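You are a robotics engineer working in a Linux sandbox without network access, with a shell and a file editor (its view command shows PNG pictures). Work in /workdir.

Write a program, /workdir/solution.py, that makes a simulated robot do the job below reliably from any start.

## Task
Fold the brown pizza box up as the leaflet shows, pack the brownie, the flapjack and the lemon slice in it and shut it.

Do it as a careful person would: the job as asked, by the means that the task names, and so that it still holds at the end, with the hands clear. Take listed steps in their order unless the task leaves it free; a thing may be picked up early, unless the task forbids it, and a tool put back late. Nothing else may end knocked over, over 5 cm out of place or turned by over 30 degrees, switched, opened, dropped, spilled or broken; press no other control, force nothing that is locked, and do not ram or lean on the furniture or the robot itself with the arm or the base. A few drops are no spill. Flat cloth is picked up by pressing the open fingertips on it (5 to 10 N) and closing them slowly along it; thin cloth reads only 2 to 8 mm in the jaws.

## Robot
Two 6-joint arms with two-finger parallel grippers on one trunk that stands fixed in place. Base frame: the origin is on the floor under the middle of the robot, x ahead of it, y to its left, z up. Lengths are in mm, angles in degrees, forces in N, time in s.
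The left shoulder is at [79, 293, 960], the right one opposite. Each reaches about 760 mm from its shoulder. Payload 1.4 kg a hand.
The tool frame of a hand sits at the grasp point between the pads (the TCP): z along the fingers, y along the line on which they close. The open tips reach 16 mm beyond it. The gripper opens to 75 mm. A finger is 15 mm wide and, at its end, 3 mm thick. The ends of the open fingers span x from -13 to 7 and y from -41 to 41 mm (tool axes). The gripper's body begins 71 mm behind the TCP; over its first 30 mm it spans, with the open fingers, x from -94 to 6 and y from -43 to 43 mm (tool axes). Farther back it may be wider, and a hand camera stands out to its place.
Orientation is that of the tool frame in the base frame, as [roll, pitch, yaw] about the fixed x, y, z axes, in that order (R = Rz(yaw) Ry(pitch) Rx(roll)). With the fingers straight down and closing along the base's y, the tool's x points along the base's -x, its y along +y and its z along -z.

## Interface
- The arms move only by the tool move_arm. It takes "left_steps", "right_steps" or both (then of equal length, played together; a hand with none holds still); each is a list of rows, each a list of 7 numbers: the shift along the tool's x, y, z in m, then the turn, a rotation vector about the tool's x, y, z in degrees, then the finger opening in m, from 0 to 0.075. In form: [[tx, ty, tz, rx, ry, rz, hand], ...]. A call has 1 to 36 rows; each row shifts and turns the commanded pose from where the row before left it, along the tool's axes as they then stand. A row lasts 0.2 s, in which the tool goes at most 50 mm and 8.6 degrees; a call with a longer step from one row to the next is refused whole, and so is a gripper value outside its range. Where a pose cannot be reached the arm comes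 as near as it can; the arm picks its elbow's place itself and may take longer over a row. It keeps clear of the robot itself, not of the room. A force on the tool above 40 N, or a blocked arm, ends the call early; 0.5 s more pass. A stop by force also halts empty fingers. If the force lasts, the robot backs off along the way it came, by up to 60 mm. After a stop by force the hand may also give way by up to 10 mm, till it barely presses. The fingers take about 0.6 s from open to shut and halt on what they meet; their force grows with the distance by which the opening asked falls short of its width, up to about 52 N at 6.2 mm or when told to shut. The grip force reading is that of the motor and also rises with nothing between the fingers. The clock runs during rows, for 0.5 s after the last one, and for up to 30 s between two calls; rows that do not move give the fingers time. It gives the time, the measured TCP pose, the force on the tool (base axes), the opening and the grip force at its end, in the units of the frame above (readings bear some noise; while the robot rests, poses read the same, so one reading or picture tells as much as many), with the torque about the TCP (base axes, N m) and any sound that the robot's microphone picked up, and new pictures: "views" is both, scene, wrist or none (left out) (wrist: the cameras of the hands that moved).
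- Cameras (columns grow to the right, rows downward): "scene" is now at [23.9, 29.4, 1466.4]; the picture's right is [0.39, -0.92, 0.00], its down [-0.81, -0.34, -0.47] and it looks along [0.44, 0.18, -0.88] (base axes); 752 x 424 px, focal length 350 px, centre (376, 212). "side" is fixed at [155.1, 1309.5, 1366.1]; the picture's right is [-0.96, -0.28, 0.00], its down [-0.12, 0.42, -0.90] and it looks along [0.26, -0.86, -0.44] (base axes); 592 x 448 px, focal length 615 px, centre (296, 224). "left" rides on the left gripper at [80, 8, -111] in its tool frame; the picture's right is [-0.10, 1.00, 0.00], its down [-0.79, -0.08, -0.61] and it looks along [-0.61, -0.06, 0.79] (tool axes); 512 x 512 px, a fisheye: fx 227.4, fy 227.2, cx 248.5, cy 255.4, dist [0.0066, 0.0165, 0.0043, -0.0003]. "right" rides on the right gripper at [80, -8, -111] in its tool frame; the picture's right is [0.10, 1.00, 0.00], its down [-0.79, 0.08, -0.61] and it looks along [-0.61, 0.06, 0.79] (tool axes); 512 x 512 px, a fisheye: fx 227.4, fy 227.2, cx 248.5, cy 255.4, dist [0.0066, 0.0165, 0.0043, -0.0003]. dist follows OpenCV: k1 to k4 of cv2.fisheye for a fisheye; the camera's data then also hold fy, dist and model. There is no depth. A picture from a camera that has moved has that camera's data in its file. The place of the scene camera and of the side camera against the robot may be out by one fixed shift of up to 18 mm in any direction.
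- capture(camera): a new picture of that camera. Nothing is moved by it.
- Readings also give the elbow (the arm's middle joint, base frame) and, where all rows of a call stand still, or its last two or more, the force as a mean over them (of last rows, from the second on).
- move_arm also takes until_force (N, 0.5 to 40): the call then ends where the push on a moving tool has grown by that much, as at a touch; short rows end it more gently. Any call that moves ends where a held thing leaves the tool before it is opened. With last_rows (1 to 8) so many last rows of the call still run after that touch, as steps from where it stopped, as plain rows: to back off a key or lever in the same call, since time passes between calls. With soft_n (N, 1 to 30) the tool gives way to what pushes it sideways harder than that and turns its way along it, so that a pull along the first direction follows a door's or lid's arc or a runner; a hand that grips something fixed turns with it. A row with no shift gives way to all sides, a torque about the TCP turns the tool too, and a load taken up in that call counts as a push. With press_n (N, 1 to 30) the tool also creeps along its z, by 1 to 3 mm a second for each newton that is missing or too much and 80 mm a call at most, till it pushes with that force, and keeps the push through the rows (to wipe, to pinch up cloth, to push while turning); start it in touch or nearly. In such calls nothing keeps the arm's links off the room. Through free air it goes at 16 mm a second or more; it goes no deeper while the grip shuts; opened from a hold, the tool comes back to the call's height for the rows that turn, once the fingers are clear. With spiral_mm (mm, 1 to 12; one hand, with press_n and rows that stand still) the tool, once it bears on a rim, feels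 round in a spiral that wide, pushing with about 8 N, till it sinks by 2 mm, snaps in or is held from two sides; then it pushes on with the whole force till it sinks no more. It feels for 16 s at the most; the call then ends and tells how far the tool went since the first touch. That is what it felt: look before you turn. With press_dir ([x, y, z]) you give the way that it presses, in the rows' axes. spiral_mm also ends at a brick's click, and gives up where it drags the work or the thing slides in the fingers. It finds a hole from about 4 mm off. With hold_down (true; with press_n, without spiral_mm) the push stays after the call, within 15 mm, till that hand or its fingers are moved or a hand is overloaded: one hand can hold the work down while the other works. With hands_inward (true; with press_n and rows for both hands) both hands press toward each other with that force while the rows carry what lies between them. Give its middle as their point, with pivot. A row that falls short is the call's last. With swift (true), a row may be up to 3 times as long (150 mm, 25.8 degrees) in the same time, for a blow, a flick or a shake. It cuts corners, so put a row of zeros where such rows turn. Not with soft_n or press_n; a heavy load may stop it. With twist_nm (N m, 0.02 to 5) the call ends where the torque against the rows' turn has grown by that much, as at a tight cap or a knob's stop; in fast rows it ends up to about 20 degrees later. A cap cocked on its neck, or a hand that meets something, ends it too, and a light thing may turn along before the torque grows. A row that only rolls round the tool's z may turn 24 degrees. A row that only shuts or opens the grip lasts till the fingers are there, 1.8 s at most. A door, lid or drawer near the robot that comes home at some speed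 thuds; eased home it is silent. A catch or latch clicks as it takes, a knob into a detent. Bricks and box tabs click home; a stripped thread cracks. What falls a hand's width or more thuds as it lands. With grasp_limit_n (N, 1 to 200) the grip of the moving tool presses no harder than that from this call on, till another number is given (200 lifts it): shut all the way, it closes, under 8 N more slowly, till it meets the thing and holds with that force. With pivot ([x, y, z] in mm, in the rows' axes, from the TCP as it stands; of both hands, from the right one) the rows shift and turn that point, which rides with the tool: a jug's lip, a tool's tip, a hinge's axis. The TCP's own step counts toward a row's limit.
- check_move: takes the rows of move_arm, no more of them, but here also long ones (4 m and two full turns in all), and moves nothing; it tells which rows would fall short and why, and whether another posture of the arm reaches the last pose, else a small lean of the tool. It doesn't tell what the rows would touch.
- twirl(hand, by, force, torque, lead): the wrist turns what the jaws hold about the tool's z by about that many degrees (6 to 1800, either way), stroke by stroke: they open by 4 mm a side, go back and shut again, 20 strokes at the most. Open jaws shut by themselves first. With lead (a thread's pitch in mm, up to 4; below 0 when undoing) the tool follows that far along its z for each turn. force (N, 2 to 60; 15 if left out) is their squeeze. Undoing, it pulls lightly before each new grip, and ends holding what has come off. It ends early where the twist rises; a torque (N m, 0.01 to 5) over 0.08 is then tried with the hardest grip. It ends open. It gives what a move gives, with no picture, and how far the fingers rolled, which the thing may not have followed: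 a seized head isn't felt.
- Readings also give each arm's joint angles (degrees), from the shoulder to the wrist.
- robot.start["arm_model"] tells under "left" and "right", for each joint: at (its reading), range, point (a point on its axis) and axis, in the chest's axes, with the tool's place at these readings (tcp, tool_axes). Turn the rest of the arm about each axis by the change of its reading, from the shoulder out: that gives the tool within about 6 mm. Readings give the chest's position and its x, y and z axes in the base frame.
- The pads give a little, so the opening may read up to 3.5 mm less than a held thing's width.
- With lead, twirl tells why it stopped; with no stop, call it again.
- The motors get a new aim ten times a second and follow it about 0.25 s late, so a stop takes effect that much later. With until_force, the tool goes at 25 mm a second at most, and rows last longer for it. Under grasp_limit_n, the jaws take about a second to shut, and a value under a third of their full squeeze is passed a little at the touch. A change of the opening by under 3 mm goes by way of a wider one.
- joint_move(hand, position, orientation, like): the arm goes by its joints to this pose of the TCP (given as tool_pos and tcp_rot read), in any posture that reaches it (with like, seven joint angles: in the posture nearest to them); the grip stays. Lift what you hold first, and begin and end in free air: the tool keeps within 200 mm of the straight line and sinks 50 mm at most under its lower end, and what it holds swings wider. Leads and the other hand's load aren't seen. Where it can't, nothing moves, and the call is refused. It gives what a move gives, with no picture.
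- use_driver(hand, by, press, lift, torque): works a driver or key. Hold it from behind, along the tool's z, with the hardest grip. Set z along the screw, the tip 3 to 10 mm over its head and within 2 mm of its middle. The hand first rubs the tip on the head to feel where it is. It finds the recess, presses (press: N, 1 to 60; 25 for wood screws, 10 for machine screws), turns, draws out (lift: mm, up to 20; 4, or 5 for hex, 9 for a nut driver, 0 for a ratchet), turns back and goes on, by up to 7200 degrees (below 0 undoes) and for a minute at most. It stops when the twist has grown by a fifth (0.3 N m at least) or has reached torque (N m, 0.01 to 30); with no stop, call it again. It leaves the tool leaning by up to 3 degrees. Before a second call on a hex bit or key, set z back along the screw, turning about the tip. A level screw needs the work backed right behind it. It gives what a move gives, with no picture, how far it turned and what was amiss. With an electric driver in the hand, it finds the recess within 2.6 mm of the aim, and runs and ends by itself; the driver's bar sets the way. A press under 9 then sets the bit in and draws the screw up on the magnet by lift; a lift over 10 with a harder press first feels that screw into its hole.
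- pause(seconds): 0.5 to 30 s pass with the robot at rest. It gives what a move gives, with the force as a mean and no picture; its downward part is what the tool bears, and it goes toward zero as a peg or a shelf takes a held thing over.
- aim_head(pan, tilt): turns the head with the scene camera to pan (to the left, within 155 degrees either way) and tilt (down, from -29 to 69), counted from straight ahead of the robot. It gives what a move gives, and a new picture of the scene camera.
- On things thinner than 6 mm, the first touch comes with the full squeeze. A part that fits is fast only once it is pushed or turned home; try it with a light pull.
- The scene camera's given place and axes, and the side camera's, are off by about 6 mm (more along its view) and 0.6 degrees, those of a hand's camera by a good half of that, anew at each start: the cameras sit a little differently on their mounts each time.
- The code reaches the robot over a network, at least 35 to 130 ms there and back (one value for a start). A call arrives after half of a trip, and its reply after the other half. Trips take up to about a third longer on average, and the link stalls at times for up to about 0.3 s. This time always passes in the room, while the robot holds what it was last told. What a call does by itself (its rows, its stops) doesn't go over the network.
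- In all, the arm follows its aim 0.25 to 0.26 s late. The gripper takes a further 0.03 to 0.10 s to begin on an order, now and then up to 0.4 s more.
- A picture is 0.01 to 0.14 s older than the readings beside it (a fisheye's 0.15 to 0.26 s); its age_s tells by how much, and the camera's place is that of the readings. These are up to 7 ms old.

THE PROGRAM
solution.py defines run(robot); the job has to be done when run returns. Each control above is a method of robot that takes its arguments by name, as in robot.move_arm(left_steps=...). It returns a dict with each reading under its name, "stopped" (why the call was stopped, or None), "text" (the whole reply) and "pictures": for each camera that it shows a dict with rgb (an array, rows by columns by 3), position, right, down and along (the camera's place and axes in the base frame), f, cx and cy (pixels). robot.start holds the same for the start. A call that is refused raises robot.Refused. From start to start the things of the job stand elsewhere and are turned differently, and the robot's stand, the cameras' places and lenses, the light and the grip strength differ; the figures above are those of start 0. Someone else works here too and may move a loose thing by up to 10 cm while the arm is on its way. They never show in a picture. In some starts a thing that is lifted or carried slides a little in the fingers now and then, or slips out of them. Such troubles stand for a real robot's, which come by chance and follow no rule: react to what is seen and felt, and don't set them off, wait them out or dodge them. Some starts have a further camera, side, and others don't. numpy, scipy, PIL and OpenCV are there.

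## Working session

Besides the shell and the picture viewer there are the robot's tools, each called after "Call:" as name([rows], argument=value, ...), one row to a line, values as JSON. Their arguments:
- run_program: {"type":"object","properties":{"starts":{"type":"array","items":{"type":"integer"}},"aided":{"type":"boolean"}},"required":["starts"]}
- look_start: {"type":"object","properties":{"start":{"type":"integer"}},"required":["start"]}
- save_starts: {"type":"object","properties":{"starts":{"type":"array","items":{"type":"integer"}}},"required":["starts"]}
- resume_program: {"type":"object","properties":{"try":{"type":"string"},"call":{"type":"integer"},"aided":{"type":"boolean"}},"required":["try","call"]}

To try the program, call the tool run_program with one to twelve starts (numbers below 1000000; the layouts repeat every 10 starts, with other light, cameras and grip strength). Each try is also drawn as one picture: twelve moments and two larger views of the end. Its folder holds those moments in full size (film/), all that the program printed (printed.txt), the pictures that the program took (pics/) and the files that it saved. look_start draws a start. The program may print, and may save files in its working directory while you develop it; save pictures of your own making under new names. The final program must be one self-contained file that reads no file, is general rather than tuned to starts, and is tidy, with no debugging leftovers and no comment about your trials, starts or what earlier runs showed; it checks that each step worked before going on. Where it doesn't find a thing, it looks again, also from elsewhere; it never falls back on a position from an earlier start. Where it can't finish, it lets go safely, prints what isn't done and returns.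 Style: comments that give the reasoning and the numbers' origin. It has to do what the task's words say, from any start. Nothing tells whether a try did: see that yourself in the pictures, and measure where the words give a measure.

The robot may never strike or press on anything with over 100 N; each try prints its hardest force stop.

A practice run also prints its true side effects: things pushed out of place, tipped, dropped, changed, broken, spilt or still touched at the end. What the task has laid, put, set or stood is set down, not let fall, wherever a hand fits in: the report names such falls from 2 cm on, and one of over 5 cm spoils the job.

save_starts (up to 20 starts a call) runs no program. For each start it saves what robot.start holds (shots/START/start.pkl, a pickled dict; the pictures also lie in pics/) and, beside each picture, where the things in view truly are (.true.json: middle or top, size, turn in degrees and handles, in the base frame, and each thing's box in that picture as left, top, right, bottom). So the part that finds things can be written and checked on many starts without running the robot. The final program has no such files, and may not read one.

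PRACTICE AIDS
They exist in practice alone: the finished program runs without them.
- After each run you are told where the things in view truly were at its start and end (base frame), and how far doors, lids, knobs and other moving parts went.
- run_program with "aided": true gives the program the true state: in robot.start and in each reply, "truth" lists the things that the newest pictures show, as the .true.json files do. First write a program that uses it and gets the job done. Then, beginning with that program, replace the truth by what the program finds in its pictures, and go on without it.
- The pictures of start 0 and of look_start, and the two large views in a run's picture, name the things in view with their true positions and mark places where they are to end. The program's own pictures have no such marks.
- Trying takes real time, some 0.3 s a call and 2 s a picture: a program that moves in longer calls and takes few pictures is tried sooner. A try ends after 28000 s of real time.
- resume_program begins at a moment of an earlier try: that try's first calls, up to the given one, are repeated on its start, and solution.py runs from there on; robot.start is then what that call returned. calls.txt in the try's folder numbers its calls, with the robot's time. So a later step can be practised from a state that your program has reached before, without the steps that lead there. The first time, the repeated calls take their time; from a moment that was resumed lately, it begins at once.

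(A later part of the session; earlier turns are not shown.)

```bash
cd /workdir; for s in 40 44 45 50 55 58 49 56; do echo "== $s"; ./lg 077_start$s 150 | awk '/MARK K5/{f=1} /MARK K6/{f=0} f' | grep -E 'engaged|lifted|bears|under|second| up |!!' | head -22; done | head -170
```

```text
== 40
 237 engaged r at [-12.2 -206.7 0.1] miss [-0.2 3.9 1.6] F [-5.6 -13.2 4.6] gap 0.2
 238 lifted r at [-12.3 -194.5 45.8] miss [-0.3 -1.1 -1.4] F [-4.1 -10.7 0.3] gap 0.2
 bears 47.3
 240 under r at [-14.4 -208.6 0.5] miss [-2.4 2. 1.9] F [-5.4 -7. 3.4] gap 0.2
 241 second r at [-11.3 -143. 72.3] miss [0.7 23. 3.6] F [2.1 -0. -2.1] gap 0.2
 bears 3.9
 246 engaged r at [-8.7 -206.7 0.4] miss [3.3 3.9 1.9] F [-0.1 -10.3 5.] gap 0.2
 247 lifted r at [-8.8 -194.7 45.1] miss [3.2 -1.2 -2.1] F [-3.6 -10.8 0.6] gap 0.2
 bears 47.4
 249 under r at [-13.8 -208.6 0.6] miss [-1.8 2. 2.1] F [-5.8 -6. 3.5] gap 0.2
 250 second r at [-12.8 -143.7 70.6] miss [-0.8 22.3 1.9] F [0.7 0.5 -2.1] gap 0.2
 bears 4.2
 256 engaged r at [-8.5 -207.2 0.1] miss [3.5 3.4 1.6] F [-2.1 -12.2 4.9] gap 0.2
 257 lifted r at [-10.9 -146.9 44.9] miss [1.1 46.6 -2.3] F [-6.7 -2.9 -0.9] gap 0.2
 bears 3
 259 under r at [-11.5 -208.3 0.6] miss [0.5 2.3 2.] F [-4.9 -7.6 3.4] gap 0.2
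 260 second r at [-11.7 -143.2 71.8] miss [0.3 22.8 3.] F [0.2 -0.3 -2.6] gap 0.2
 bears 4.2
 266 engaged r at [-8.7 -206.3 0.3] miss [3.3 4.3 1.7] F [-5.5 -12.4 3.7] gap 0.2
 267 lifted r at [-7.5 -147.8 47.1] miss [4.5 45.7 -0.1] F [-4.3 -2.3 -0.3] gap 0.2
 bears 2
 269 under r at [-11.6 -208.2 0.6] miss [0.4 2.4 2.1] F [-6.5 -8. 2.8] gap 0.2
== 44
 218 engaged r at [-10.4 -208.9 -0.6] miss [1.6 1.7 0.8] F [-1.7 -12.4 4.7] gap 0
 219 lifted r at [-10.1 -195.4 47.5] miss [1.9 -1.9 0.3] F [-0.8 -8.6 2.3] gap 0
 bears 46.7
 221 under r at [-15.6 -210.5 -0.8] miss [-3.6 0.1 0.6] F [-6.4 -7.2 3.] gap 0
 222 second r at [-8.6 -143.4 70.4] miss [3.4 22.6 1.6] F [0.6 -0. -2.4] gap 0
 bears 4
 227 engaged r at [-9.5 -208.6 -0.6] miss [2.5 2. 0.9] F [1.2 -12. 4.1] gap 0
 228 lifted r at [-8.8 -195.1 47.6] miss [3.2 -1.7 0.4] F [-4.6 -10.7 2.5] gap 0
 bears 46.3
 230 under r at [-15.5 -210.4 -0.8] miss [-3.5 0.2 0.6] F [-6.3 -7.4 3.1] gap 0
 231 second r at [-11.5 -145. 69.6] miss [0.5 21. 0.8] F [0.7 0.3 -3.3] gap 0
 bears 5.1
 238 engaged r at [-10.6 -209.4 -0.7] miss [1.4 1.2 0.7] F [-0.5 -11.8 4.5] gap 0
 239 lifted r at [-9.7 -148.8 47.2] miss [2.3 44.7 0.] F [-4.1 -2.6 0.] gap 0
 bears 2.8
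 241 under r at [-13.5 -210.3 -1.2] miss [-1.5 0.3 0.3] F [-3.2 -6.9 3.5] gap 0
 242 second r at [-11.3 -145.1 69.4] miss [0.7 20.9 0.6] F [1.4 0.5 -2.8] gap 0
 bears 5.2
 248 engaged r at [-14. -209.1 -0.8] miss [-2. 1.5 0.7] F [-3.3 -11.8 4.7] gap 0
 249 lifted r at [-9.4 -148. 47.1] miss [2.6 45.4 -0.1] F [-6.1 -2.8 0.1] gap 0
 bears 1.7
 251 under r at [-14.5 -210. -1.] miss [-2.5 0.6 0.4] F [-3.7 -6.9 2.9] gap 0
== 45
 244 engaged r at [-13.4 -210.2 0.3] miss [-1.4 0.4 1.7] F [-5.9 -13.7 4.3] gap 0
 245 lifted r at [-13.5 -196. 46.5] miss [-1.5 -2.5 -0.7] F [-4.6 -11.9 2.5] gap 0
 bears 49.6
 247 under r at [-17.9 -211.1 0.5] miss [-5.9 -0.5 1.9] F [-5.9 -7.7 4.2] gap 0
 248 second r at [-12.2 -145.2 68.5] miss [-0.2 20.8 -0.2] F [2.6 0. -2.] gap 0
 bears 5.3
 253 engaged r at [-12.4 -209. 0.] miss [-0.4 1.6 1.5] F [-6.7 -13. 6.] gap 0
 254 lifted r at [-12.2 -196.7 45.4] miss [-0.2 -3.3 -1.8] F [-5.5 -10.1 1.5] gap 0
 bears 49
 256 under r at [-13.9 -210.7 0.3] miss [-1.9 -0.1 1.7] F [-5.7 -7.4 4.2] gap 0
 257 second r at [-9.7 -144.9 72.] miss [2.3 21.1 3.3] F [3.2 1. -1.] gap 0
 bears 5.1
 261 engaged r at [-12.2 -208.4 -0.1] miss [-0.2 2.2 1.3] F [-5.6 -12.9 5.4] gap 0
 262 lifted r at [-11.9 -196.5 45.4] miss [0.1 -3.1 -1.8] F [-2.3 -9.4 2.3] gap 0
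 bears 48.7
 264 under r at [-15.8 -210.4 0.] miss [-3.8 0.2 1.5] F [-4.7 -6.4 3.8] gap 0
 265 second r at [-10.3 -146.6 69.2] miss [1.7 19.4 0.5] F [1.3 -0.2 -2.1] gap 0
 bears 6.8
 272 engaged r at [-13.9 -208.2 0.4] miss [-1.9 2.4 1.8] F [-5. -11.8 4.4] gap 0
 273 lifted r at [-13.6 -195.4 45.9] miss [-1.6 -1.9 -1.3] F [-1.6 -9.7 1.7] gap 0
 bears 47.6
 275 under r at [-15.2 -209.8 0.5] miss [-3.2 0.8 2.] F [-4.8 -7.2 3.4] gap 0
== 50
 233 engaged r at [-9.5 -207.5 -1.2] miss [2.5 3.1 0.2] F [-4.7 -12.4 3.5] gap 0
 234 lifted r at [-9.9 -195. 45.6] miss [2.1 -1.5 -1.6] F [-5. -10.6 1.1] gap 0
 bears 46.7
 236 under r at [-12.3 -209.2 -1.1] miss [-0.3 1.4 0.4] F [-3.8 -6.5 2.7] gap 0
 237 second r at [-10.2 -145. 66.9] miss [1.8 21. -1.9] F [0.5 -0.1 -3.3] gap 0
 bears 4.1
 242 engaged r at [-8.9 -207.5 -0.9] miss [3.1 3.1 0.6] F [-1. -11.8 5.2] gap 0
 243 lifted r at [-9.4 -195.6 43.9] miss [2.6 -2.2 -3.4] F [-3.6 -10.8 1.7] gap 0
 bears 47.2
 245 under r at [-13.6 -208.9 -1.1] miss [-1.6 1.7 0.4] F [-5.3 -7.4 3.4] gap 0
 246 second r at [-10.1 -144.7 68.4] miss [1.9 21.3 -0.3] F [0.9 0.2 -1.9] gap 0
 bears 3.8
 253 engaged r at [-10.4 -207.1 -1.1] miss [1.6 3.5 0.4] F [-1.4 -10.4 5.1] gap 0
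 254 lifted r at [-10.1 -148.8 46.3] miss [1.9 44.7 -0.9] F [-4.6 -2.7 0.1] gap 0
 bears 1.6
 256 under r at [-12.5 -208.6 -0.9] miss [-0.5 2. 0.5] F [-1.7 -6.8 3.1] gap 0
 257 second r at [-10.2 -143.7 71.2] miss [1.8 22.3 2.4] F [1.9 0.4 -2.] gap 0
 bears 3.1
 261 engaged r at [-10. -207. -0.8] miss [2. 3.6 0.6] F [-2.6 -11.8 4.1] gap 0
 262 lifted r at [-10.1 -147.5 47.3] miss [1.9 46. 0.1] F [-6. -3.8 0.1] gap 0
 bears 0.4
 264 under r at [-12.6 -208.6 -1.] miss [-0.6 2. 0.4] F [-4.9 -7.4 2.7] gap 0
== 55
 259 engaged r at [-11.9 -208.9 0.7] miss [0.1 1.7 2.1] F [-2.9 -12.3 4.3] gap 0
 260 lifted r at [-12.2 -196.3 46.3] miss [-0.2 -2.8 -0.9] F [-3.7 -10.6 1.] gap 0
 bears 48.3
 262 under r at [-14.2 -210.6 0.8] miss [-2.2 -0. 2.3] F [-5.5 -7.9 3.1] gap 0
 263 second r at [-11.1 -144.2 67.6] miss [0.9 21.8 -1.2] F [1.6 0.8 -2.1] gap 0
 bears 4.5
 267 engaged r at [-11.7 -208.8 0.5] miss [0.3 1.8 2.] F [-4.7 -12.1 4.1] gap 0
 268 lifted r at [-11.8 -195.2 47.] miss [0.2 -1.7 -0.2] F [-3.6 -10.8 1.6] gap 0
 bears 47.4
 270 under r at [-14.1 -210.1 0.6] miss [-2.1 0.5 2.] F [-6.1 -7.3 1.4] gap 0
 271 second r at [-10.2 -145.6 67.6] miss [1.8 20.4 -1.2] F [1.4 0. -2.3] gap 0
 bears 5.8
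 276 engaged r at [-11.7 -208.5 0.7] miss [0.3 2.1 2.1] F [-5.3 -14.2 5.4] gap 0
 277 lifted r at [-12. -196.7 44.7] miss [-0. -3.2 -2.5] F [-3.7 -11.2 1.3] gap 0
 bears 50.4
 279 under r at [-14.4 -209.6 0.7] miss [-2.4 1. 2.1] F [-6.5 -7.1 3.8] gap 0
 280 second r at [-11.8 -145.9 67.2] miss [0.2 20.1 -1.6] F [0.5 -0.3 -2.3] gap 0
 bears 6.4
 284 engaged r at [-11.9 -207.6 0.5] miss [0.1 3. 2.] F [-5.8 -13.3 3.8] gap 0
 285 lifted r at [-12.3 -195.7 46.6] miss [-0.3 -2.2 -0.6] F [-4.8 -10.6 2.1] gap 0
 bears 47.8
 287 under r at [-13. -209.4 0.7] miss [-1. 1.2 2.1] F [-6.6 -6.7 3.7] gap 0
== 58
 246 engaged r at [-12.7 -209.8 -0.] miss [-0.7 0.8 1.4] F [-6.4 -13.3 2.9] gap 0
 247 lifted r at [-12.5 -197.6 44.7] miss [-0.5 -4.1 -2.5] F [-4.3 -10.7 1.2] gap 0
 bears 47.4
 249 under r at [-16.7 -211.1 0.] miss [-4.7 -0.5 1.5] F [-4.5 -7.5 3.1] gap 0
 250 second r at [-13. -143.8 69.2] miss [-1. 22.2 0.5] F [0.2 -1. -2.3] gap 0
 bears 5.2
 256 engaged r at [-6.8 -210.3 0.1] miss [5.2 0.3 1.6] F [-3.7 -12.7 5.7] gap 0
 257 lifted r at [-6.8 -196.4 46.2] miss [5.2 -3. -1.1] F [-2.7 -11.9 1.] gap 0
 bears 47.5
 259 under r at [-17.3 -210.8 -0.] miss [-5.3 -0.2 1.4] F [-3.9 -6.9 2.6] gap 0
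 260 second r at [-12.7 -142.9 69.1] miss [-0.7 23.2 0.3] F [-0.3 -0.8 -2.5] gap 0
 bears 4.2
 267 engaged r at [-12.8 -209.1 -0.2] miss [-0.8 1.5 1.2] F [-2.9 -12.8 4.5] gap 0
 268 lifted r at [-12.7 -194.6 49.1] miss [-0.7 -1.1 1.9] F [-6.5 -10.7 3.1] gap 0
 bears 43.8
 270 under r at [-16.4 -210.7 -0.] miss [-4.4 -0.1 1.4] F [-5.5 -8.2 3.7] gap 0
 271 second r at [-16.4 -167.6 68.2] miss [-4.4 -1.6 -0.6] F [-0.3 -3.3 -1.4] gap 0
 bears 26.4
 272 up r at [-11.5 -86.7 92.5] miss [0.5 14.4 3.5] F [-5.6 -5. 0.8] gap 0
!! locking the front wall the finger went over the inner walls edge
 284 under r at [-15.1 -202.3 0.2] miss [-3.1 8.3 1.6] F [-3.8 -5.9 2.2] gap 0
 285 second r at [-10.3 -151.9 67.3] miss [1.7 14.1 -1.5] F [-0.8 -1.6 -3.9] gap 0
== 49
 230 engaged r at [-9.1 -208.3 -0.7] miss [2.9 2.3 0.7] F [-5.6 -12.8 3.8] gap 0
 231 lifted r at [-12.1 -148.4 49.2] miss [-0.1 45.1 2.] F [-3. -1.6 1.7] gap 0
 bears 2.2
 233 under r at [-14.8 -209.5 -0.8] miss [-2.8 1.1 0.7] F [-2.8 -6.9 3.7] gap 0
 234 second r at [-15.1 -178.6 69.9] miss [-3.1 -12.6 1.1] F [1.6 -5.8 1.1] gap 0
 bears 37.1
 235 up r at [-12.7 -96.9 91.5] miss [-0.7 4.2 2.5] F [-6.3 -5.4 1.1] gap 0
== 56
 200 engaged r at [-14.3 -208. -0.5] miss [-2.3 2.6 1.] F [-6.4 -11.6 3.7] gap 0
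 201 lifted r at [-14.4 -194.3 47.3] miss [-2.4 -0.8 0.1] F [-6.1 -10.5 1.7] gap 0
 bears 46.7
 203 under r at [-16.1 -209.2 -0.8] miss [-4.1 1.4 0.6] F [-7.2 -6.8 3.6] gap 0
 204 second r at [-11.6 -148.5 69.3] miss [0.4 17.5 0.5] F [1.1 -0.1 -2.] gap 0
 bears 7.3
 210 engaged r at [-9.6 -206.7 -0.7] miss [2.4 3.9 0.7] F [0.1 -9.7 4.4] gap 0
 211 lifted r at [-9.6 -194.8 46.2] miss [2.4 -1.3 -1.] F [-6.7 -10.9 1.7] gap 0
 bears 46.6
 213 under r at [-15.1 -208.7 -0.9] miss [-3.1 1.9 0.6] F [-6.4 -7.5 3.3] gap 0
 214 second r at [-12.4 -146.1 68.7] miss [-0.4 19.9 -0.] F [3.1 0.7 -2.6] gap 0
 bears 4.9
 220 engaged r at [-9.9 -206.7 -0.8] miss [2.1 3.9 0.7] F [-7. -12.8 4.2] gap 0
 221 lifted r at [-9.6 -190.2 51.7] miss [2.4 3.3 4.5] F [-7. -10.3 2.4] gap 0
 bears 42.8
 223 under r at [-15.6 -208.4 -0.6] miss [-3.6 2.2 0.8] F [-6.1 -7.1 2.9] gap 0
 224 second r at [-16.4 -175.9 67.6] miss [-4.4 -9.9 -1.1] F [-0. -4.7 -0.8] gap 0
 bears 33.9
 225 up r at [-9.8 -97. 92.4] miss [2.2 4.1 3.4] F [-5.8 -6.6 0.7] gap 0
```

```bash
cd /workdir; diff <(sed -n '/def lift_edge/,/def push_home/p' dev_bak_075/f_fold.py) <(sed -n '/def lift_edge/,/def push_home/p' dev/f_fold.py); for r in runs/075_*; do s=${r#runs/}; echo "== $s"; ./lg $s 150 | awk '/MARK K5/{f=1} /MARK K6/{f=0} f' | grep -E 'lifted|bears|second| up |!!' | head -7; done
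```

```text
9,10c9,11
<         self.move(**{hand: [way(t, 7, z=min(t / 2, rise), inward=shove, fold=0.8 * end.force * min(t / 12, 0.9 + t / 180))
<                             for t in np.linspace(0, until, 15)[1:]]})
---
>         # Once the flap slopes, less of a shove keeps the edge from slipping, and more would topple it like a strut.
>         self.move(**{hand: [way(t, 7, z=min(t / 2, rise), inward=shove * np.interp(t, (15, 45), (1, 0.55)),
>                                 fold=0.8 * end.force * min(t / 12, 0.9 + t / 180)) for t in np.linspace(0, until, 15)[1:]]})
== 075_start40
 232 lifted r at [-12.8 -193.5 43.1] miss [-0.8 -0.1 -4.1] F [-4.1 -11.9 3.6] gap 0
 bears 63.1
 235 second r at [-12.5 -165. 68.2] miss [-0.5 1.1 -0.6] F [-1.2 -3.2 -1.4] gap 0
 bears 26.9
 236 up r at [-11.2 -94.5 93.1] miss [0.8 6.5 4.1] F [-6.1 -5.8 0.4] gap 0
!! locking the front wall the finger slipped off the inner wall
!! sliding the box the box has been moved
== 075_start41
 209 lifted r at [-11.5 -132.2 43.7] miss [0.5 61.3 -3.5] F [-5.5 -2.5 1.8] gap 0.1
 bears 1.8
 212 second r at [-12.1 -144. 68.2] miss [-0.1 22. -0.5] F [-0.3 -0.1 -3.2] gap 0.1
 bears 3.8
 218 lifted r at [-11. -130.7 43.2] miss [1. 62.8 -4.] F [-6.4 -3.5 0.9] gap 0.1
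 bears 0.4
 221 second r at [-8.8 -145.6 69.7] miss [3.2 20.4 0.9] F [-0.4 0. -2.6] gap 0.1
== 075_start42
 210 lifted r at [-12.6 -183.2 47.7] miss [-0.6 10.3 0.5] F [-5.6 -10.6 4.1] gap 0
 bears 50.4
 213 second r at [-10.7 -154.2 65.8] miss [1.3 11.8 -3.] F [1.4 -1.5 -2.9] gap 0
 bears 13.5
 214 up r at [-10.6 -95.6 92.2] miss [1.4 5.5 3.2] F [-5.4 -6.5 -0.3] gap 0
== 075_start43
 223 lifted r at [-11.5 -188.1 44.5] miss [0.5 5.4 -2.7] F [-6.3 -10.8 4.] gap 0
 bears 56
 226 second r at [-10.8 -159.2 66.2] miss [1.2 6.9 -2.5] F [0.5 -4. -1.7] gap 0
 bears 18.4
 227 up r at [-9.6 -97.2 91.] miss [2.4 3.9 2.] F [-5.8 -5.7 -0.4] gap 0
== 075_start44
 215 lifted r at [-8.9 -164.8 54.9] miss [3.1 28.6 7.7] F [-2.3 -7.6 7.2] gap 0
 bears 34.2
 218 second r at [-11.6 -153.9 64.9] miss [0.4 12.2 -3.9] F [-0.9 -2.1 -3.7] gap 0
 bears 13.7
 219 up r at [-12. -86.4 94.8] miss [-0. 14.6 5.8] F [-6.5 -5. -0.1] gap 0
!! locking the front wall the inner wall did not close on the ears
 237 up r at [-13.8 -55.7 76.6] miss [-1.8 14.8 0.9] F [-5.5 -5. -1.2] gap 0
== 075_start45
 250 lifted r at [-13.1 -185. 45.7] miss [-1.1 8.5 -1.5] F [-6. -11.7 5.] gap 0
 bears 53.8
 253 second r at [-11.2 -155.2 70.4] miss [0.8 10.8 1.6] F [2.1 -1. -2.7] gap 0
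 bears 18.3
 254 up r at [-10.7 -95.1 90.6] miss [1.3 5.9 1.6] F [-5. -6.5 0.6] gap 0
== 075_start46
 212 lifted r at [-7.8 -186.8 48.1] miss [4.2 6.6 0.9] F [-5.3 -11.9 4.2] gap 0.3
 bears 54.2
 215 second r at [-8.2 -155.7 64.9] miss [3.8 10.3 -3.8] F [4.6 0.1 -3.1] gap 0.3
 bears 13.5
 216 up r at [-7.7 -94.7 93.4] miss [4.3 6.3 4.4] F [-5.6 -6.5 0.] gap 0.3
== 075_start47
 271 lifted r at [-11.4 -186.1 45.2] miss [0.6 7.4 -2.] F [-4.6 -11.5 5.3] gap 0
 bears 53.6
 274 second r at [-12. -160. 66.4] miss [0. 6. -2.4] F [-1. -4.4 -1.9] gap 0
 bears 19.3
 275 up r at [-11.4 -97.3 90.8] miss [0.6 3.8 1.8] F [-5.2 -5.4 0.2] gap 0
== 075_start48
 236 lifted r at [-11.1 -195.4 41.9] miss [0.9 -2. -5.3] F [-3. -12.5 4.] gap 0
 bears 61.5
 239 second r at [-15.3 -170.6 68.7] miss [-3.3 -4.6 -0.1] F [0.6 -4.3 -0.1] gap 0
 bears 28.6
 240 up r at [-13.8 -96.7 92.4] miss [-1.8 4.3 3.4] F [-5.1 -6.3 0.6] gap 0
== 075_start49
== 075_start55
 252 lifted r at [-9.5 -193.8 44.2] miss [2.5 -0.4 -3.] F [-2.8 -12. 3.3] gap 0
 bears 62.8
 255 second r at [-13.6 -165.6 68.1] miss [-1.6 0.4 -0.6] F [0.3 -2. -1.5] gap 0
 bears 27.3
 256 up r at [-12.3 -95.8 93.2] miss [-0.3 5.2 4.2] F [-4.4 -6.3 1.4] gap 0
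== 075_start56
```

```bash
cd /workdir; diff dev_bak_075/f_fold.py dev/f_fold.py | cut -c1-190 | grep -v '^---' | head -60; for r in runs/075_* runs/072_*; do s=${r#runs/}; echo -n "$s: "; ./lg $s 150 | awk '/MARK K5/{f=1} /MARK K6/{f=0} f' | grep -E 'engaged|lifted|under|second| up ' | head -5 | sed -E 's/^ *[0-9]+ //; s/r at \[[-0-9.]+ //; s/\] miss.*//' | tr '\n' '|'; echo; done
```

```text
49c49,50
<         for hand, spot in (('left', (8, 128, FACE)), ('right', (-40, -170, FACE))):
>         near = (-40, -170) if self.box.angles['front'] + self.curl() < 15 else (-25, -55)      # on the front flap while it lies flat
>         for hand, spot in (('left', (8, 128, FACE)), ('right', (*near, FACE))):
68,69c69,70
<     def bring(self, *goal):
<         self.insist('sliding the box', lambda: self.box.distance(goal) < 12, lambda: self.slide(vec(*goal)), self.look)
>     def bring(self, *goal, within=12):
>         self.insist('sliding the box', lambda: self.box.distance(goal) < within, lambda: self.slide(vec(*goal)), self.look)
109,110c110,112
<         self.move(**{hand: [way(t, 7, z=min(t / 2, rise), inward=shove, fold=0.8 * end.force * min(t / 12, 0.9 + t / 180))
<                             for t in np.linspace(0, until, 15)[1:]]})
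>         # Once the flap slopes, less of a shove keeps the edge from slipping, and more would topple it like a strut.
>         self.move(**{hand: [way(t, 7, z=min(t / 2, rise), inward=shove * np.interp(t, (15, 45), (1, 0.55)),
>                                 fold=0.8 * end.force * min(t / 12, 0.9 + t / 180)) for t in np.linspace(0, until, 15)[1:]]})
156,158c158,161
<         else:
<             self.move(**{hand: [way(first, -5, 8, off=18, z=40), way(first, -5, 8, off=18, speed=15)]})
<         self.move(**{hand: [way(t, -5, 8, inward=max(0, (75 - t) / 10), fold=4.6) for t in np.arange(max(first, 60), 125, 8)]})
>             self.move(**{hand: [way(t, -5, 8, inward=max(0, (75 - t) / 10), fold=4.6) for t in np.arange(60, 125, 8)]})
>         else:      # a side that has been up before pushes back like a spring
>             self.move(**{hand: [way(first, -5, 14, off=18, z=45), way(first, -5, 14, off=18, speed=15)]
>                          + [way(t, -5, np.interp(t, (100, 124), (14, 10)), fold=4.6 * min((t - first) / 55, 1)) for t in np.linspace(first, 124, 9)]})
245a249,280
>     def pinch(self, hand, way, come, first, gap=60):
>         """Brings the fingers round a flap's edge, by way of the angles `come`, and shuts them on it."""
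>         self.move(**{hand: [way(t, 48, gap, free=t == come[0]) for t in come]})
>         self.settle(hand, within=2)
>         self.move(**{hand: way(first)})
>         self.move(**{hand: way(first, gap=0)}, rest=4)
>         fingers(self, hand, 'pinched'); show(self, '', hand)   #D
>         if self.arms[hand].opening < 0.6:
>             self.move(**{hand: way(first, 48)})
>             raise Failed('the fingers did not get the card')
> 
>     def straighten_front(self):
>         """A strip that has curled in an earlier go would only curl further under a push. So it is pinched,
>         stood upright, and let spring back."""
>         box = self.box
> 
>         def way(state, out=0.0, gap=None, **more):
>             front, curl = state
>             now = box.moved(front=front, top=curl, inner=0)
>             R = fold_axes(box, 'front', np.clip(front + curl - 90, -42, 5), 1, -12)
>             return Way(now.point('inner', -12, -184)[0] - out * R[:, 2], R, gap, **more)
>         first = box.angles['front'], self.curl()
>         self.pinch('right', way, [first], first, 44)
>         self.move(right=[way(state, speed=8, push=min(state[0] / 25, 3) * box.R[:, 1]) for state in np.linspace(first, (90, -10), 16)[1:]])
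>         fingers(self, 'right', 'straight'); show(self, '', 'right', True)   #D
>         self.call('pause', seconds=6)
>         self.move(right=[way(state) for state in np.linspace((90, -10), (38, 10), 8)[1:]])
>         self.release('right', way((38, 10), gap=30))
>         self.move(right=way((38, 10), 48))
>         show(self, 'let go', 'right', True)   #D
>         box.angles.update(front=36, top=10, inner=0)
> 
249a285,286
>         if self.curl() > 28:
>             self.straighten_front()
258,259c295,298
075_start40: engaged -207. 0.2|lifted -193.5 43.1|under -208.8 0.6|second -165. 68.2|up -94.5 93.1|
075_start41: engaged -206.9 -0.3|lifted -132.2 43.7|under -208.6 -0.3|second -144. 68.2|engaged -206.4 -0.1|
075_start42: engaged -207.4 -0.7|lifted -183.2 47.7|under -207.1 -0.4|second -154.2 65.8|up -95.6 92.2|
075_start43: engaged -210.1 -0.7|lifted -188.1 44.5|under -208.8 -0.9|second -159.2 66.2|up -97.2 91.|
075_start44: engaged -209.3 -1.|lifted -164.8 54.9|under -199.5 0.1|second -153.9 64.9|up -86.4 94.8|
075_start45: engaged -208.3 -0.4|lifted -185. 45.7|under -209. 0.3|second -155.2 70.4|up -95.1 90.6|
075_start46: engaged -208.1 -0.4|lifted -186.8 48.1|under -207.4 -0.1|second -155.7 64.9|up -94.7 93.4|
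075_start47: engaged -209.1 -0.9|lifted -186.1 45.2|under -209.5 -0.7|second -160. 66.4|up -97.3 90.8|
075_start48: engaged -208.8 -0.5|lifted -195.4 41.9|under -210.8 -0.4|second -170.6 68.7|up -96.7 92.4|
075_start49: 
075_start55: engaged -208.7 0.|lifted -193.8 44.2|under -210.6 0.1|second -165.6 68.1|up -95.8 93.2|
075_start56: 
072_start30: engaged -208.3 0.2|lifted -184.4 46.7|under -208.3 0.3|second -153.8 68.1|up -95.6 92.|
072_start31: engaged -208. -0.4|lifted -182.8 47.3|under -206.9 0.1|second -157.4 65.3|up -96.4 91.4|
072_start32: engaged -209.5 -0.9|lifted -195.9 41.1|under -211. -1.4|second -164.5 65.6|up -96. 93.7|
072_start33: engaged -205.1 -0.6|lifted -192.5 41.4|under -206.8 -0.6|second -176.2 67.9|up -98.7 90.2|
072_start34: engaged -208.5 -0.2|lifted -193.1 44.4|under -210.2 0.1|second -166.1 66.|up -97.2 92.2|
072_start35: 
072_start36: engaged -206.6 -0.8|lifted -187.8 44.5|under -206.6 -0.6|second -160.3 66.9|up -94.6 92.2|
072_start37: engaged -208.9 0.2|lifted -194.1 44.2|under -210.3 0.3|second -162.8 66.7|up -95.1 94.2|
072_start38: engaged -210.2 -0.4|lifted -187.2 45.2|under -209.8 -0.5|second -163.1 63.6|up -98.3 90.8|
072_start39: engaged -207.7 -0.2|lifted -192.1 42.5|under -208.7 -0.1|second -169.1 65.4|up -95.3 91.4|
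```

```bash
cd /workdir; ./lg 077_start44 210 | awk '/MARK K5/{f=1} f' | sed -n '20,130p' | grep -v bears
```

```text
 241 under r at [-13.5 -210.3 -1.2] miss [-1.5 0.3 0.3] F [-3.2 -6.9 3.5] gap 0
 242 second r at [-11.3 -145.1 69.4] miss [0.7 20.9 0.6] F [1.4 0.5 -2.8] gap 0
 248 engaged r at [-14. -209.1 -0.8] miss [-2. 1.5 0.7] F [-3.3 -11.8 4.7] gap 0
 249 lifted r at [-9.4 -148. 47.1] miss [2.6 45.4 -0.1] F [-6.1 -2.8 0.1] gap 0
 251 under r at [-14.5 -210. -1.] miss [-2.5 0.6 0.4] F [-3.7 -6.9 2.9] gap 0
 252 second r at [-11.1 -145.5 71.1] miss [0.9 20.5 2.4] F [0.1 -1.3 -1.6] gap 0
!! locking the front wall the front would not come up
 fit 688 746
V 259 look [416.6 109.8 2.5] err [1.7 -1.6 -0.6] front 3/0 top -7/0 inner 1/0 side+ 86/86 fe+ 89/88 be+ 91/89 side- 87/86 fe- 91/90 be- 90/89
== MARK be call 260 t 602.5
== MARK fe call 260 t 602.5
 confirm [-0.6 3.2 1.] [-0.6 3.2 1.] [233, 233, 188]
 269 engaged r at [-11.1 -206.1 -1.] miss [0.9 4.2 1.] F [-0.9 -9.5 5.8] gap 0
 270 lifted r at [-10.5 -192.2 48.5] miss [1.5 3.3 0.9] F [-0.6 -7.5 -1.1] gap 0
 272 under r at [-16.5 -207.2 -1.] miss [-4.5 3.4 0.4] F [-4.6 -5.9 3.5] gap 0
 273 second r at [-9. -145.2 70.5] miss [3. 20.8 1.7] F [0.5 -0.9 -1.8] gap 0
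 279 engaged r at [-13. -204.9 -0.9] miss [-1. 5.4 1.2] F [-3. -11.2 5.] gap 0
 280 lifted r at [-12.7 -192. 48.1] miss [-0.7 3.5 0.5] F [-1.3 -6.4 -0.7] gap 0
 282 under r at [-16.7 -207.2 -1.] miss [-4.7 3.4 0.4] F [-6.6 -6.2 4.2] gap 0
 283 second r at [-10.8 -143.7 70.1] miss [1.2 22.3 1.4] F [0.1 -0.4 -2.6] gap 0
 289 engaged r at [-10.3 -205. -0.7] miss [1.7 5.3 1.3] F [-2.9 -10.7 4.7] gap 0
 290 lifted r at [-9.5 -192. 47.1] miss [2.5 3.6 -0.5] F [-1.1 -7.9 -0.9] gap 0
 292 under r at [-15.1 -206.8 -1.] miss [-3.1 3.8 0.4] F [-2.9 -5.2 4.7] gap 0
 293 second r at [-15.7 -179.2 68.1] miss [-3.7 -13.1 -0.7] F [-0.5 -5.9 0.] gap 0
 294 up r at [-14.2 -100.3 89.] miss [-2.2 0.7 0.] F [-6.2 -6.9 0.9] gap 0
== MARK G call 294 t 673.3
 295 30 grip 0.7 gap 23.3 tips [-12.6 -93. 83.6] [-12.9 -70.8 90.7] F [4.7 2.5 1.9]
 296 60 grip 0 gap 49.5 tips [-14.2 -109.2 53.1] [-13.9 -64.3 74.] F [0.1 -0.8 5.4]
 297 90 grip 0.1 gap 60.6 tips [-16.2 -118.3 19.1] [-16.1 -62.4 42.6] F [-4.3 -2.2 2.4]
 300 120 grip 0.1 gap 41.2 tips [-18.7 -106.5 16.9] [-19. -66.2 25.5] F [-4.3 -4.1 4.]
 301 150 grip 0 gap 28 tips [-16.5 -98.6 15.8] [-16.7 -70.6 17.5] F [-5.3 -4.6 2.7]
 306 low grip 0 gap 32 tips [-17.1 -98.5 4.] [-17. -66.5 3.6] F [-0.9 -1.7 14.7]
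 307 squeezed grip 43.2 gap 0.1 tips [-14.1 -84.7 9.2] [-14.2 -84.6 9.2] F [4.9 5.8 0.8]
== MARK H call 307 t 696.4
!! locking the front wall the inner wall did not close on the ears
 fit 725 822
 fit 725 822
V 312 look [418. 124.3 2.4] err [2.4 -3.1 -0.7] front 9/6 top 73/155 inner 76/21 side+ 82/83 fe+ 89/114 be+ 90/89 side- 83/83 fe- 90/114 be- 89/89
== MARK be call 313 t 715.4
== MARK fe call 313 t 715.4
 confirm [-2. 16.8 0.8] [-1.3 4.7 0.9] [177, 184, 113]
 320 pinched grip 6.2 gap 3 tips [-22.1 -143. 18.4] [-22.2 -140. 17.9] F [-0.1 -1.8 4.4]
 321 straight grip 7.4 gap 3.1 tips [-21.2 -113. 69.1] [-21.2 -109.9 69.5] F [5.8 2. -3.5]
T 322 ([420, 122, 741], 2, 0) {inner 1.9, top 13.6, front 69}
T 327 let go ([419, 121, 741], 1, 0) {inner 6.8, top 33.8, front 30}
 329 up r at [-14.3 -79.8 86.9] miss [-2.3 13.2 -1.4] F [-5.4 -5.5 0.9] gap 0
== MARK G call 329 t 757.5
!! locking the front wall the finger went over the inner walls edge
 fit 823 876
V 335 look [414.7 125. 1.9] err [2.1 -2.4 -0.2] front 41/39 top 44/53 inner 17/10 side+ 79/82 fe+ 87/88 be+ 90/89 side- 83/82 fe- 88/90 be- 88/89
 confirm [-2.9 5.2 0.5] [-2.9 5.2 0.5] [229, 229, 168]
 340 slid l at [6.2 124.4 0.4] miss [-1.8 -3.6 -1.] F [-3.9 1.9 8.9] gap 0
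 340 slid r at [-32.2 -53.9 2.7] miss [-7.2 1.1 -0.2] F [3.1 4.6 6.4] gap 0.2
 fit 269 275
 fit 264 274
V 344 look [417.9 117.1 2.9] err [2. 1.7 -0.2] front 36/38 top 44/52 inner 20/10 side+ 82/83 fe+ 90/88 be+ 90/90 side- 81/82 fe- 92/90 be- 91/88
 confirm [-4.1 13.6 -1.1] [-2.7 3.8 -0.8] [302, 204, 175]
 fit 118 249
 fit 205 229
V 353 look [414.8 144.4 4.1] err [2.4 1.1 0.] front 17/16 top 72/83 inner 21/11 side+ 83/83 fe+ 99/89 be+ 89/89 side- 84/84 fe- 113/90 be- 89/88
== MARK be call 354 t 823.6
== MARK fe call 354 t 823.6
 confirm [-1.9 1.7 0.2] [-1.9 1.7 0.2] [250, 250, 217]
 358 slid l at [6.7 126. 0.9] miss [-1.3 -2. -0.5] F [-4.3 1.8 8.9] gap 0
 358 slid r at [-31.6 -52.4 2.8] miss [-6.6 2.6 -0.6] F [0.7 3.1 6.7] gap 0
 fit 256 275
 fit 256 275
V 362 look [418.7 119.2 3.7] err [1.8 1.8 0.6] front 17/16 top 72/82 inner 21/10 side+ 84/84 fe+ 90/88 be+ 90/90 side- 83/84 fe- 114/90 be- 90/88
 confirm [-0.1 0.4 0.1] [-0.1 0.4 0.1] [222, 222, 221]
 370 pinched grip 55.5 gap 1.9 tips [-18.3 -147.9 41.4] [-18.4 -146. 41.2] F [-1. -1. 1.7]
 371 straight grip 56.4 gap 1.9 tips [-18.4 -118.6 79.4] [-18.4 -116.7 79.7] F [6.2 -0.2 -0.8]
T 372 ([421, 112, 741], 3, 0) {inner 0.7, top 12.2, front 70.2}
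T 377 let go ([421, 111, 741], 2, 0) {inner 5.7, top 31.8, front 30.9}
 379 up r at [-12.5 -75.6 90.4] miss [-0.5 17.4 2.1] F [-6.2 -5.9 -1.5] gap 0
== MARK G call 379 t 879.4
!! locking the front wall the finger went over the inner walls edge
 fit 808 923
 fit 808 923
V 385 look [415.7 114.2 2.7] err [0.9 -3.1 -0.4] front 41/40 top 50/51 inner 9/9 side+ 85/84 fe+ 87/88 be+ 92/89 side- 85/84 fe- 114/90 be- 90/88
== MARK be call 386 t 903.7
== MARK fe call 386 t 903.7
 confirm [-0.6 5.4 1.] [-0.6 5.2 1.] [194, 195, 132]
 395 pinched grip 56.5 gap 1.8 tips [-12.1 -136.1 61.3] [-12.1 -134.3 61.1] F [-0.4 -0.1 1.2]
 396 straight grip 56.3 gap 2 tips [-13.8 -111. 79.7] [-13.8 -109. 80.] F [7.1 1.1 -1.9]
T 397 ([419, 112, 741], 2, 0) {inner 1.6, top 6, front 73.8}
T 402 let go ([418, 111, 741], 2, 0) {inner 5.7, top 28.9, front 31.3}
 404 up r at [-13. -78.3 90.6] miss [-1. 14.6 2.2] F [-5.5 -4.2 0.1] gap 0
== MARK G call 404 t 940.2
!! locking the front wall the finger went over the inner walls edge
 fit 849 962
V 410 look [413.4 114.2 2.] err [2.6 -3.1 -1.1] front 41/40 top 46/48 inner 9/9 side+ 83/84 fe+ 87/88 be+ 91/89 side- 85/84 fe- 119/90 be- 90/88
== MARK be call 411 t 962.6
== MARK fe call 411 t 962.6
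 confirm [-2. 5.7 1.] [-2. 5.6 1.] [199, 200, 129]
 419 pinched grip 55.8 gap 2.1 tips [-14.9 -136.5 59.8] [-14.9 -134.4 59.7] F [-1.4 -0.2 1.4]
 420 straight grip 56 gap 2.1 tips [-16.8 -110. 78.4] [-16.8 -107.9 78.7] F [7.1 1.9 -2.1]
T 421 ([415, 112, 741], 2, 0) {inner 1.8, top 4.9, front 74.7}
T 426 let go ([414, 111, 741], 1, 0) {inner 5.7, top 27.8, front 32}
 428 up r at [-15.1 -76.8 91.9] miss [-3.1 16.2 3.6] F [-5.4 -4.4 -0.2] gap 0
== MARK G call 428 t 999.8
!! locking the front wall the finger went over the inner walls edge
 fit 869 961
```

```bash
cd /workdir; for r in runs/077_* runs/075_* runs/072_*; do s=${r#runs/}; ./lg $s 190 | awk '/MARK K5/{f=1} /MARK K6/{f=0} f' | grep -E '^ *[0-9]+ (up|30|60|90|120|squeezed) |^!!' | sed -E 's/^ *[0-9]+ //; s/ grip [-0-9.]+//; s/r at \[[-0-9.]+ /[/; s/ miss.*//; s/ F \[.*//; s/tips \[[-0-9.]+ /[/; s/\] \[[-0-9.]+ /; /; s/ gap [-0-9.]+ \[/[/; s/!! locking the front wall (.{18}).*/!!\1\n     /' | tr '\n' ' ' | sed -E "s/^/$s /; s/ +up /\n    up /g; s/squeezed\[[^]]*\]/sq/g"; echo; done | cut -c1-210
```

```text
077_start40 !!the front would no
    up [-87.3 92.] !!the finger went ov
    up [-96.5 91.5] 30[-90.1 77.8; -68.3 84.8] 60[-101.5 53.; -57.4 75.5] 90[-105.7 27.9; -51.4 54.2] 120[-98.4 25.3; -57.9 35.1] sq !!a move was cut sho       
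077_start44 !!the front would no
    up [-100.3 89.] 30[-93. 83.6; -70.8 90.7] 60[-109.2 53.1; -64.3 74.] 90[-118.3 19.1; -62.4 42.6] 120[-106.5 16.9; -66.2 25.5] sq !!the inner wall did
    up [-79.8 86.9] !!the finger went ov
    up [-75.6 90.4] !!the finger went ov
    up [-78.3 90.6] !!the finger went ov
    up [-76.8 91.9] !!the finger went ov       !! roll the front wall over the ears locking the front wall did not work 
077_start45 !!the front would no       !!a move was cut sho       !!a move was cut sho
    up [-93.8 84.2] 30[-95.1 70.1; -73.8 76.5] 60[-121.9 37.1; -76.3 56.] 90[-132. 6.3; -74.9 27.2] 120[-112. 5.; -70.8 12.5] sq !!the inner wall did
    up [-100.5 84.] 30[-103.5 74.; -82.3 80.] 60[-112.5 48.; -68.1 68.9] 90[-113.1 25.2; -57.8 50.3] 120[-102.2 24.4; -58.9 34.7] sq 
077_start49
    up [-96.9 91.5] 30[-88.8 83.6; -67.9 90.5] 60[-104.4 53.3; -60.4 75.1] 90[-109. 25.6; -54.8 51.1] 120[-100. 24.9; -61.2 34.1] sq 
077_start50 !!the front would no
    up [-95.1 92.1] 30[-89.6 84.3; -68. 91.4] 60[-102. 58.; -57.7 80.5] 90[-104.9 28.4; -50.3 55.1] 120[-95.6 30.2; -55. 40.7] sq 
077_start51
    up [-95.9 93.3] !! locking the front wall INDUCED
    up up [-77.2 91.4] 30[-92.4 82.3; -70.6 89.2] 60[-102.5 57.4; -58. 80.] 90[-105.2 30.9; -50.4 57.4] 120[-97.3 30.6; -57.6 40.5] sq 
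077_start52 !!the front would no
    up [-106. 89.5] 30[-92.9 80.7; -71.1 87.7] 60[-106.3 53.; -62. 74.7] !! locking the front wall INDUCED 60
    up [-83.7 91.9] 30[-92.5 78.5; -71.1 85.3] 60[-106. 50.7; -62. 72.2] 90[-109.7 26.7; -55. 52.6] 120[-98.5 25.6; -55.7 36.5] sq 
077_start53 !!the front would no
    up [-102.5 91.8] 30[-89.9 83.1; -68.3 90.2] 60[-103. 56.; -59.1 78.3] 90[-105.1 27.6; -50.5 54.] !! locking the front wall INDUCED 90
    up [-85.5 91.7] 30[-92.4 80.7; -70.4 87.7] 60[-105.8 54.5; -61.9 76.1] 90[-107.9 26.2; -53.2 52.] 120[-97.6 24.; -57.8 33.7] sq 
077_start55
    up [-86.5 92.3] !!the finger went ov
    up [-97. 90.7] 30[-92.7 78.6; -70.8 85.3] 60[-103.3 51.6; -58.7 73.5] 90[-107.1 29.6; -52.8 55.3] 120[-98.8 29.5; -59.6 38.9] sq 
077_start56
    up [-97. 92.4] 30[-91.3 81.4; -69.4 88.4] 60[-104.9 52.3; -60.1 73.8] 90[-108. 25.6; -53.1 51.3] 120[-99. 26.6; -58.8 36.8] sq 
077_start57
    up [-87.5 95.6] !!the finger went ov
    up [-95.6 93.5] 30[-94.4 81.2; -73.1 87.7] 60[-103.7 53.8; -59.3 75.6] 90[-106.7 31.1; -52. 57.4] 120[-94.6 26.2; -54.6 36.2] !! locking the front wall INDUCED 150
    up [-82.1 88.1] 30[-89.4 76.4; -68. 83.4] 60[-107.1 54.3; -63. 76.] 90[-107.1 25.8; -52.7 51.8] 120[-94.1 19.8; -53.6 30.] sq !!a move was cut sho       
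077_start58
    up [-86.7 92.5] !!the finger went ov
    up [-95.2 92.6] 30[-96. 81.8; -74.1 88.5] 60[-104.4 54.9; -60.3 76.6] 90[-106.6 28.9; -51.5 55.] 120[-94.8 28.; -54.7 38.3] sq 
075_start40
    up [-94.5 93.1] 30[-90.1 80.5; -68.3 87.7] 60[-128.4 49.9; -83. 68.3] !!the finger slipped       !! sliding the box the box has been moved !!a move was cut sho       !! drawing back a move was cut short lef
    up [-96.6 91.1] 30[-94. 78.9; -72.2 85.8] 60[-106.7 51.6; -62.2 73.8] 90[-108.2 30.7; -54. 56.9] 120[-94.8 28.9; -54.5 39.4] sq 
075_start41
    up [-95.9 93.1] 30[-90.9 80.1; -69.5 87.] 60[-105. 52.5; -60.9 74.2] 90[-108.7 26.6; -53.9 52.6] 120[-98.8 26.9; -57.9 36.8] sq 
075_start42
    up [-95.6 92.2] 30[-91.3 80.4; -70.2 87.] 60[-103.5 56.8; -59.2 78.5] 90[-106. 29.4; -51.7 55.1] 120[-95.1 29.1; -57.3 38.8] sq 
075_start43
    up [-97.2 91.] 30[-95.6 78.1; -73.8 84.7] 60[-105.5 53.; -60.8 74.9] 90[-109.2 27.4; -54.6 53.3] 120[-98.4 26.8; -58.1 36.8] sq 
075_start44
    up [-86.4 94.8] 30[-91.4 73.; -70.1 79.7] 60[-115.8 41.3; -70.6 61.] 90[-123.1 12.2; -66.8 34.3] 120[-105.6 11.8; -65.4 20.1] sq !!the inner wall did
    up [-55.7 76.6] 60[-116.5 34.8; -70.8 54.6] 90[-123.9 11.; -67.5 33.1] 120[-106.2 12.; -65.4 20.4] sq !!the inner wall did
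    up [-56.1 76.2] 60[-114.8 39.4; -69.8 59.1] 90[-122.6 10.8; -66.8 32.5] 120[-107.7 13.6; -67.2 21.8] sq !!the inner wall did
    up [-56.3 77.3] 60[-114.2 41.8; -68.9 61.6] 90[-123.3 11.2; -67.1 33.3] 120[-106.3 13.8; -66.3 22.] sq !!the inner wall did
    up [-55.4 78.] 60[-116.4 38.; -70.7 57.9] 90[-123.4 13.4; -67.5 35.4] 120[-106.6 14.1; -65.9 22.3] sq !!the inner wall did       !! roll the front wall over the ears locking the front wall did not work 
075_start45
    up [-95.1 90.6] 30[-94.3 81.1; -73.3 87.5] 60[-104.5 55.2; -60.7 77.1] 90[-107.9 26.4; -53.1 52.5] 120[-99.4 25.6; -59.4 35.4] sq 
075_start46
    up [-94.7 93.4] 30[-94.7 77.; -73.4 83.6] 60[-107.7 50.3; -63.4 71.7] 90[-110.4 27.3; -55.4 53.] 120[-100.5 29.; -60.3 39.1] sq 
075_start47
    up [-97.3 90.8] 30[-93.8 81.7; -72.4 88.6] 60[-105.5 56.1; -60.8 78.5] 90[-107.8 27.8; -53.6 54.] 120[-98.3 24.7; -57.8 34.5] sq 
075_start48
    up [-96.7 92.4] 30[-88.4 81.3; -67. 88.3] 60[-101.4 55.9; -57.1 78.2] 90[-106.5 28.; -52. 53.8] 120[-96.3 24.5; -57.8 33.8] sq 

075_start55
    up [-95.8 93.2] 30[-89.5 81.2; -68.5 88.1] 60[-103.9 53.7; -59.3 75.9] 90[-107. 29.6; -52.6 55.5] 120[-98.9 27.4; -58.5 37.] sq 

072_start30
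    up [-95.6 92.] 30[-92.6 79.9; -71.5 86.3] 60[-103.6 55.8; -59. 77.9] 90[-106.3 28.6; -51.6 54.6] 120[-99.8 26.8; -59.2 36.7] sq 
072_start31
    up [-96.4 91.4] 30[-95.3 78.7; -74. 85.3] 60[-104.7 52.2; -60.5 74.1] 90[-108.8 28.8; -54. 54.9] 120[-99.1 28.9; -58.9 39.] sq 
072_start32
    up [-96. 93.7] 30[-90.7 78.5; -68.7 85.7] 60[-102.5 55.; -59. 77.4] 90[-108. 29.3; -53.7 55.5] 120[-96.9 29.6; -56.6 40.] sq 
072_start33
    up [-98.7 90.2] 30[-92.9 81.1; -71.2 88.1] 60[-105.7 54.3; -61.5 76.3] 90[-108.5 24.5; -54.1 50.2] 120[-97.4 23.8; -58.7 33.1] sq 
072_start34
    up [-97.2 92.2] 30[-89.4 80.6; -68. 87.6] 60[-102.9 53.8; -58.6 76.2] 90[-107.3 28.9; -52.5 55.1] 120[-98.8 25.5; -58. 35.4] sq 

072_start36
    up [-94.6 92.2] 30[-95. 78.5; -73. 85.] 60[-108.1 51.9; -63.4 73.6] 90[-110. 28.; -55.1 53.6] 120[-99.8 29.2; -59.3 39.] sq 
072_start37
    up [-95.1 94.2] 30[-93.8 77.8; -72.2 84.4] 60[-103.2 52.5; -59.3 74.4] 90[-107. 28.8; -52.6 54.6] 120[-95.5 28.8; -55.3 39.1] sq 
072_start38
    up [-98.3 90.8] 30[-94.2 78.7; -73.1 85.3] 60[-106.1 54.5; -61.1 76.7] 90[-107.8 28.9; -52.9 55.] 120[-98. 28.6; -58.2 38.6] sq 
072_start39
    up [-95.3 91.4] 30[-89.4 80.8; -68.3 87.7] 60[-103.7 51.7; -59. 73.8] 90[-107.6 26.5; -52.6 52.6] 120[-98.2 25.8; -59.6 35.] sq 
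```

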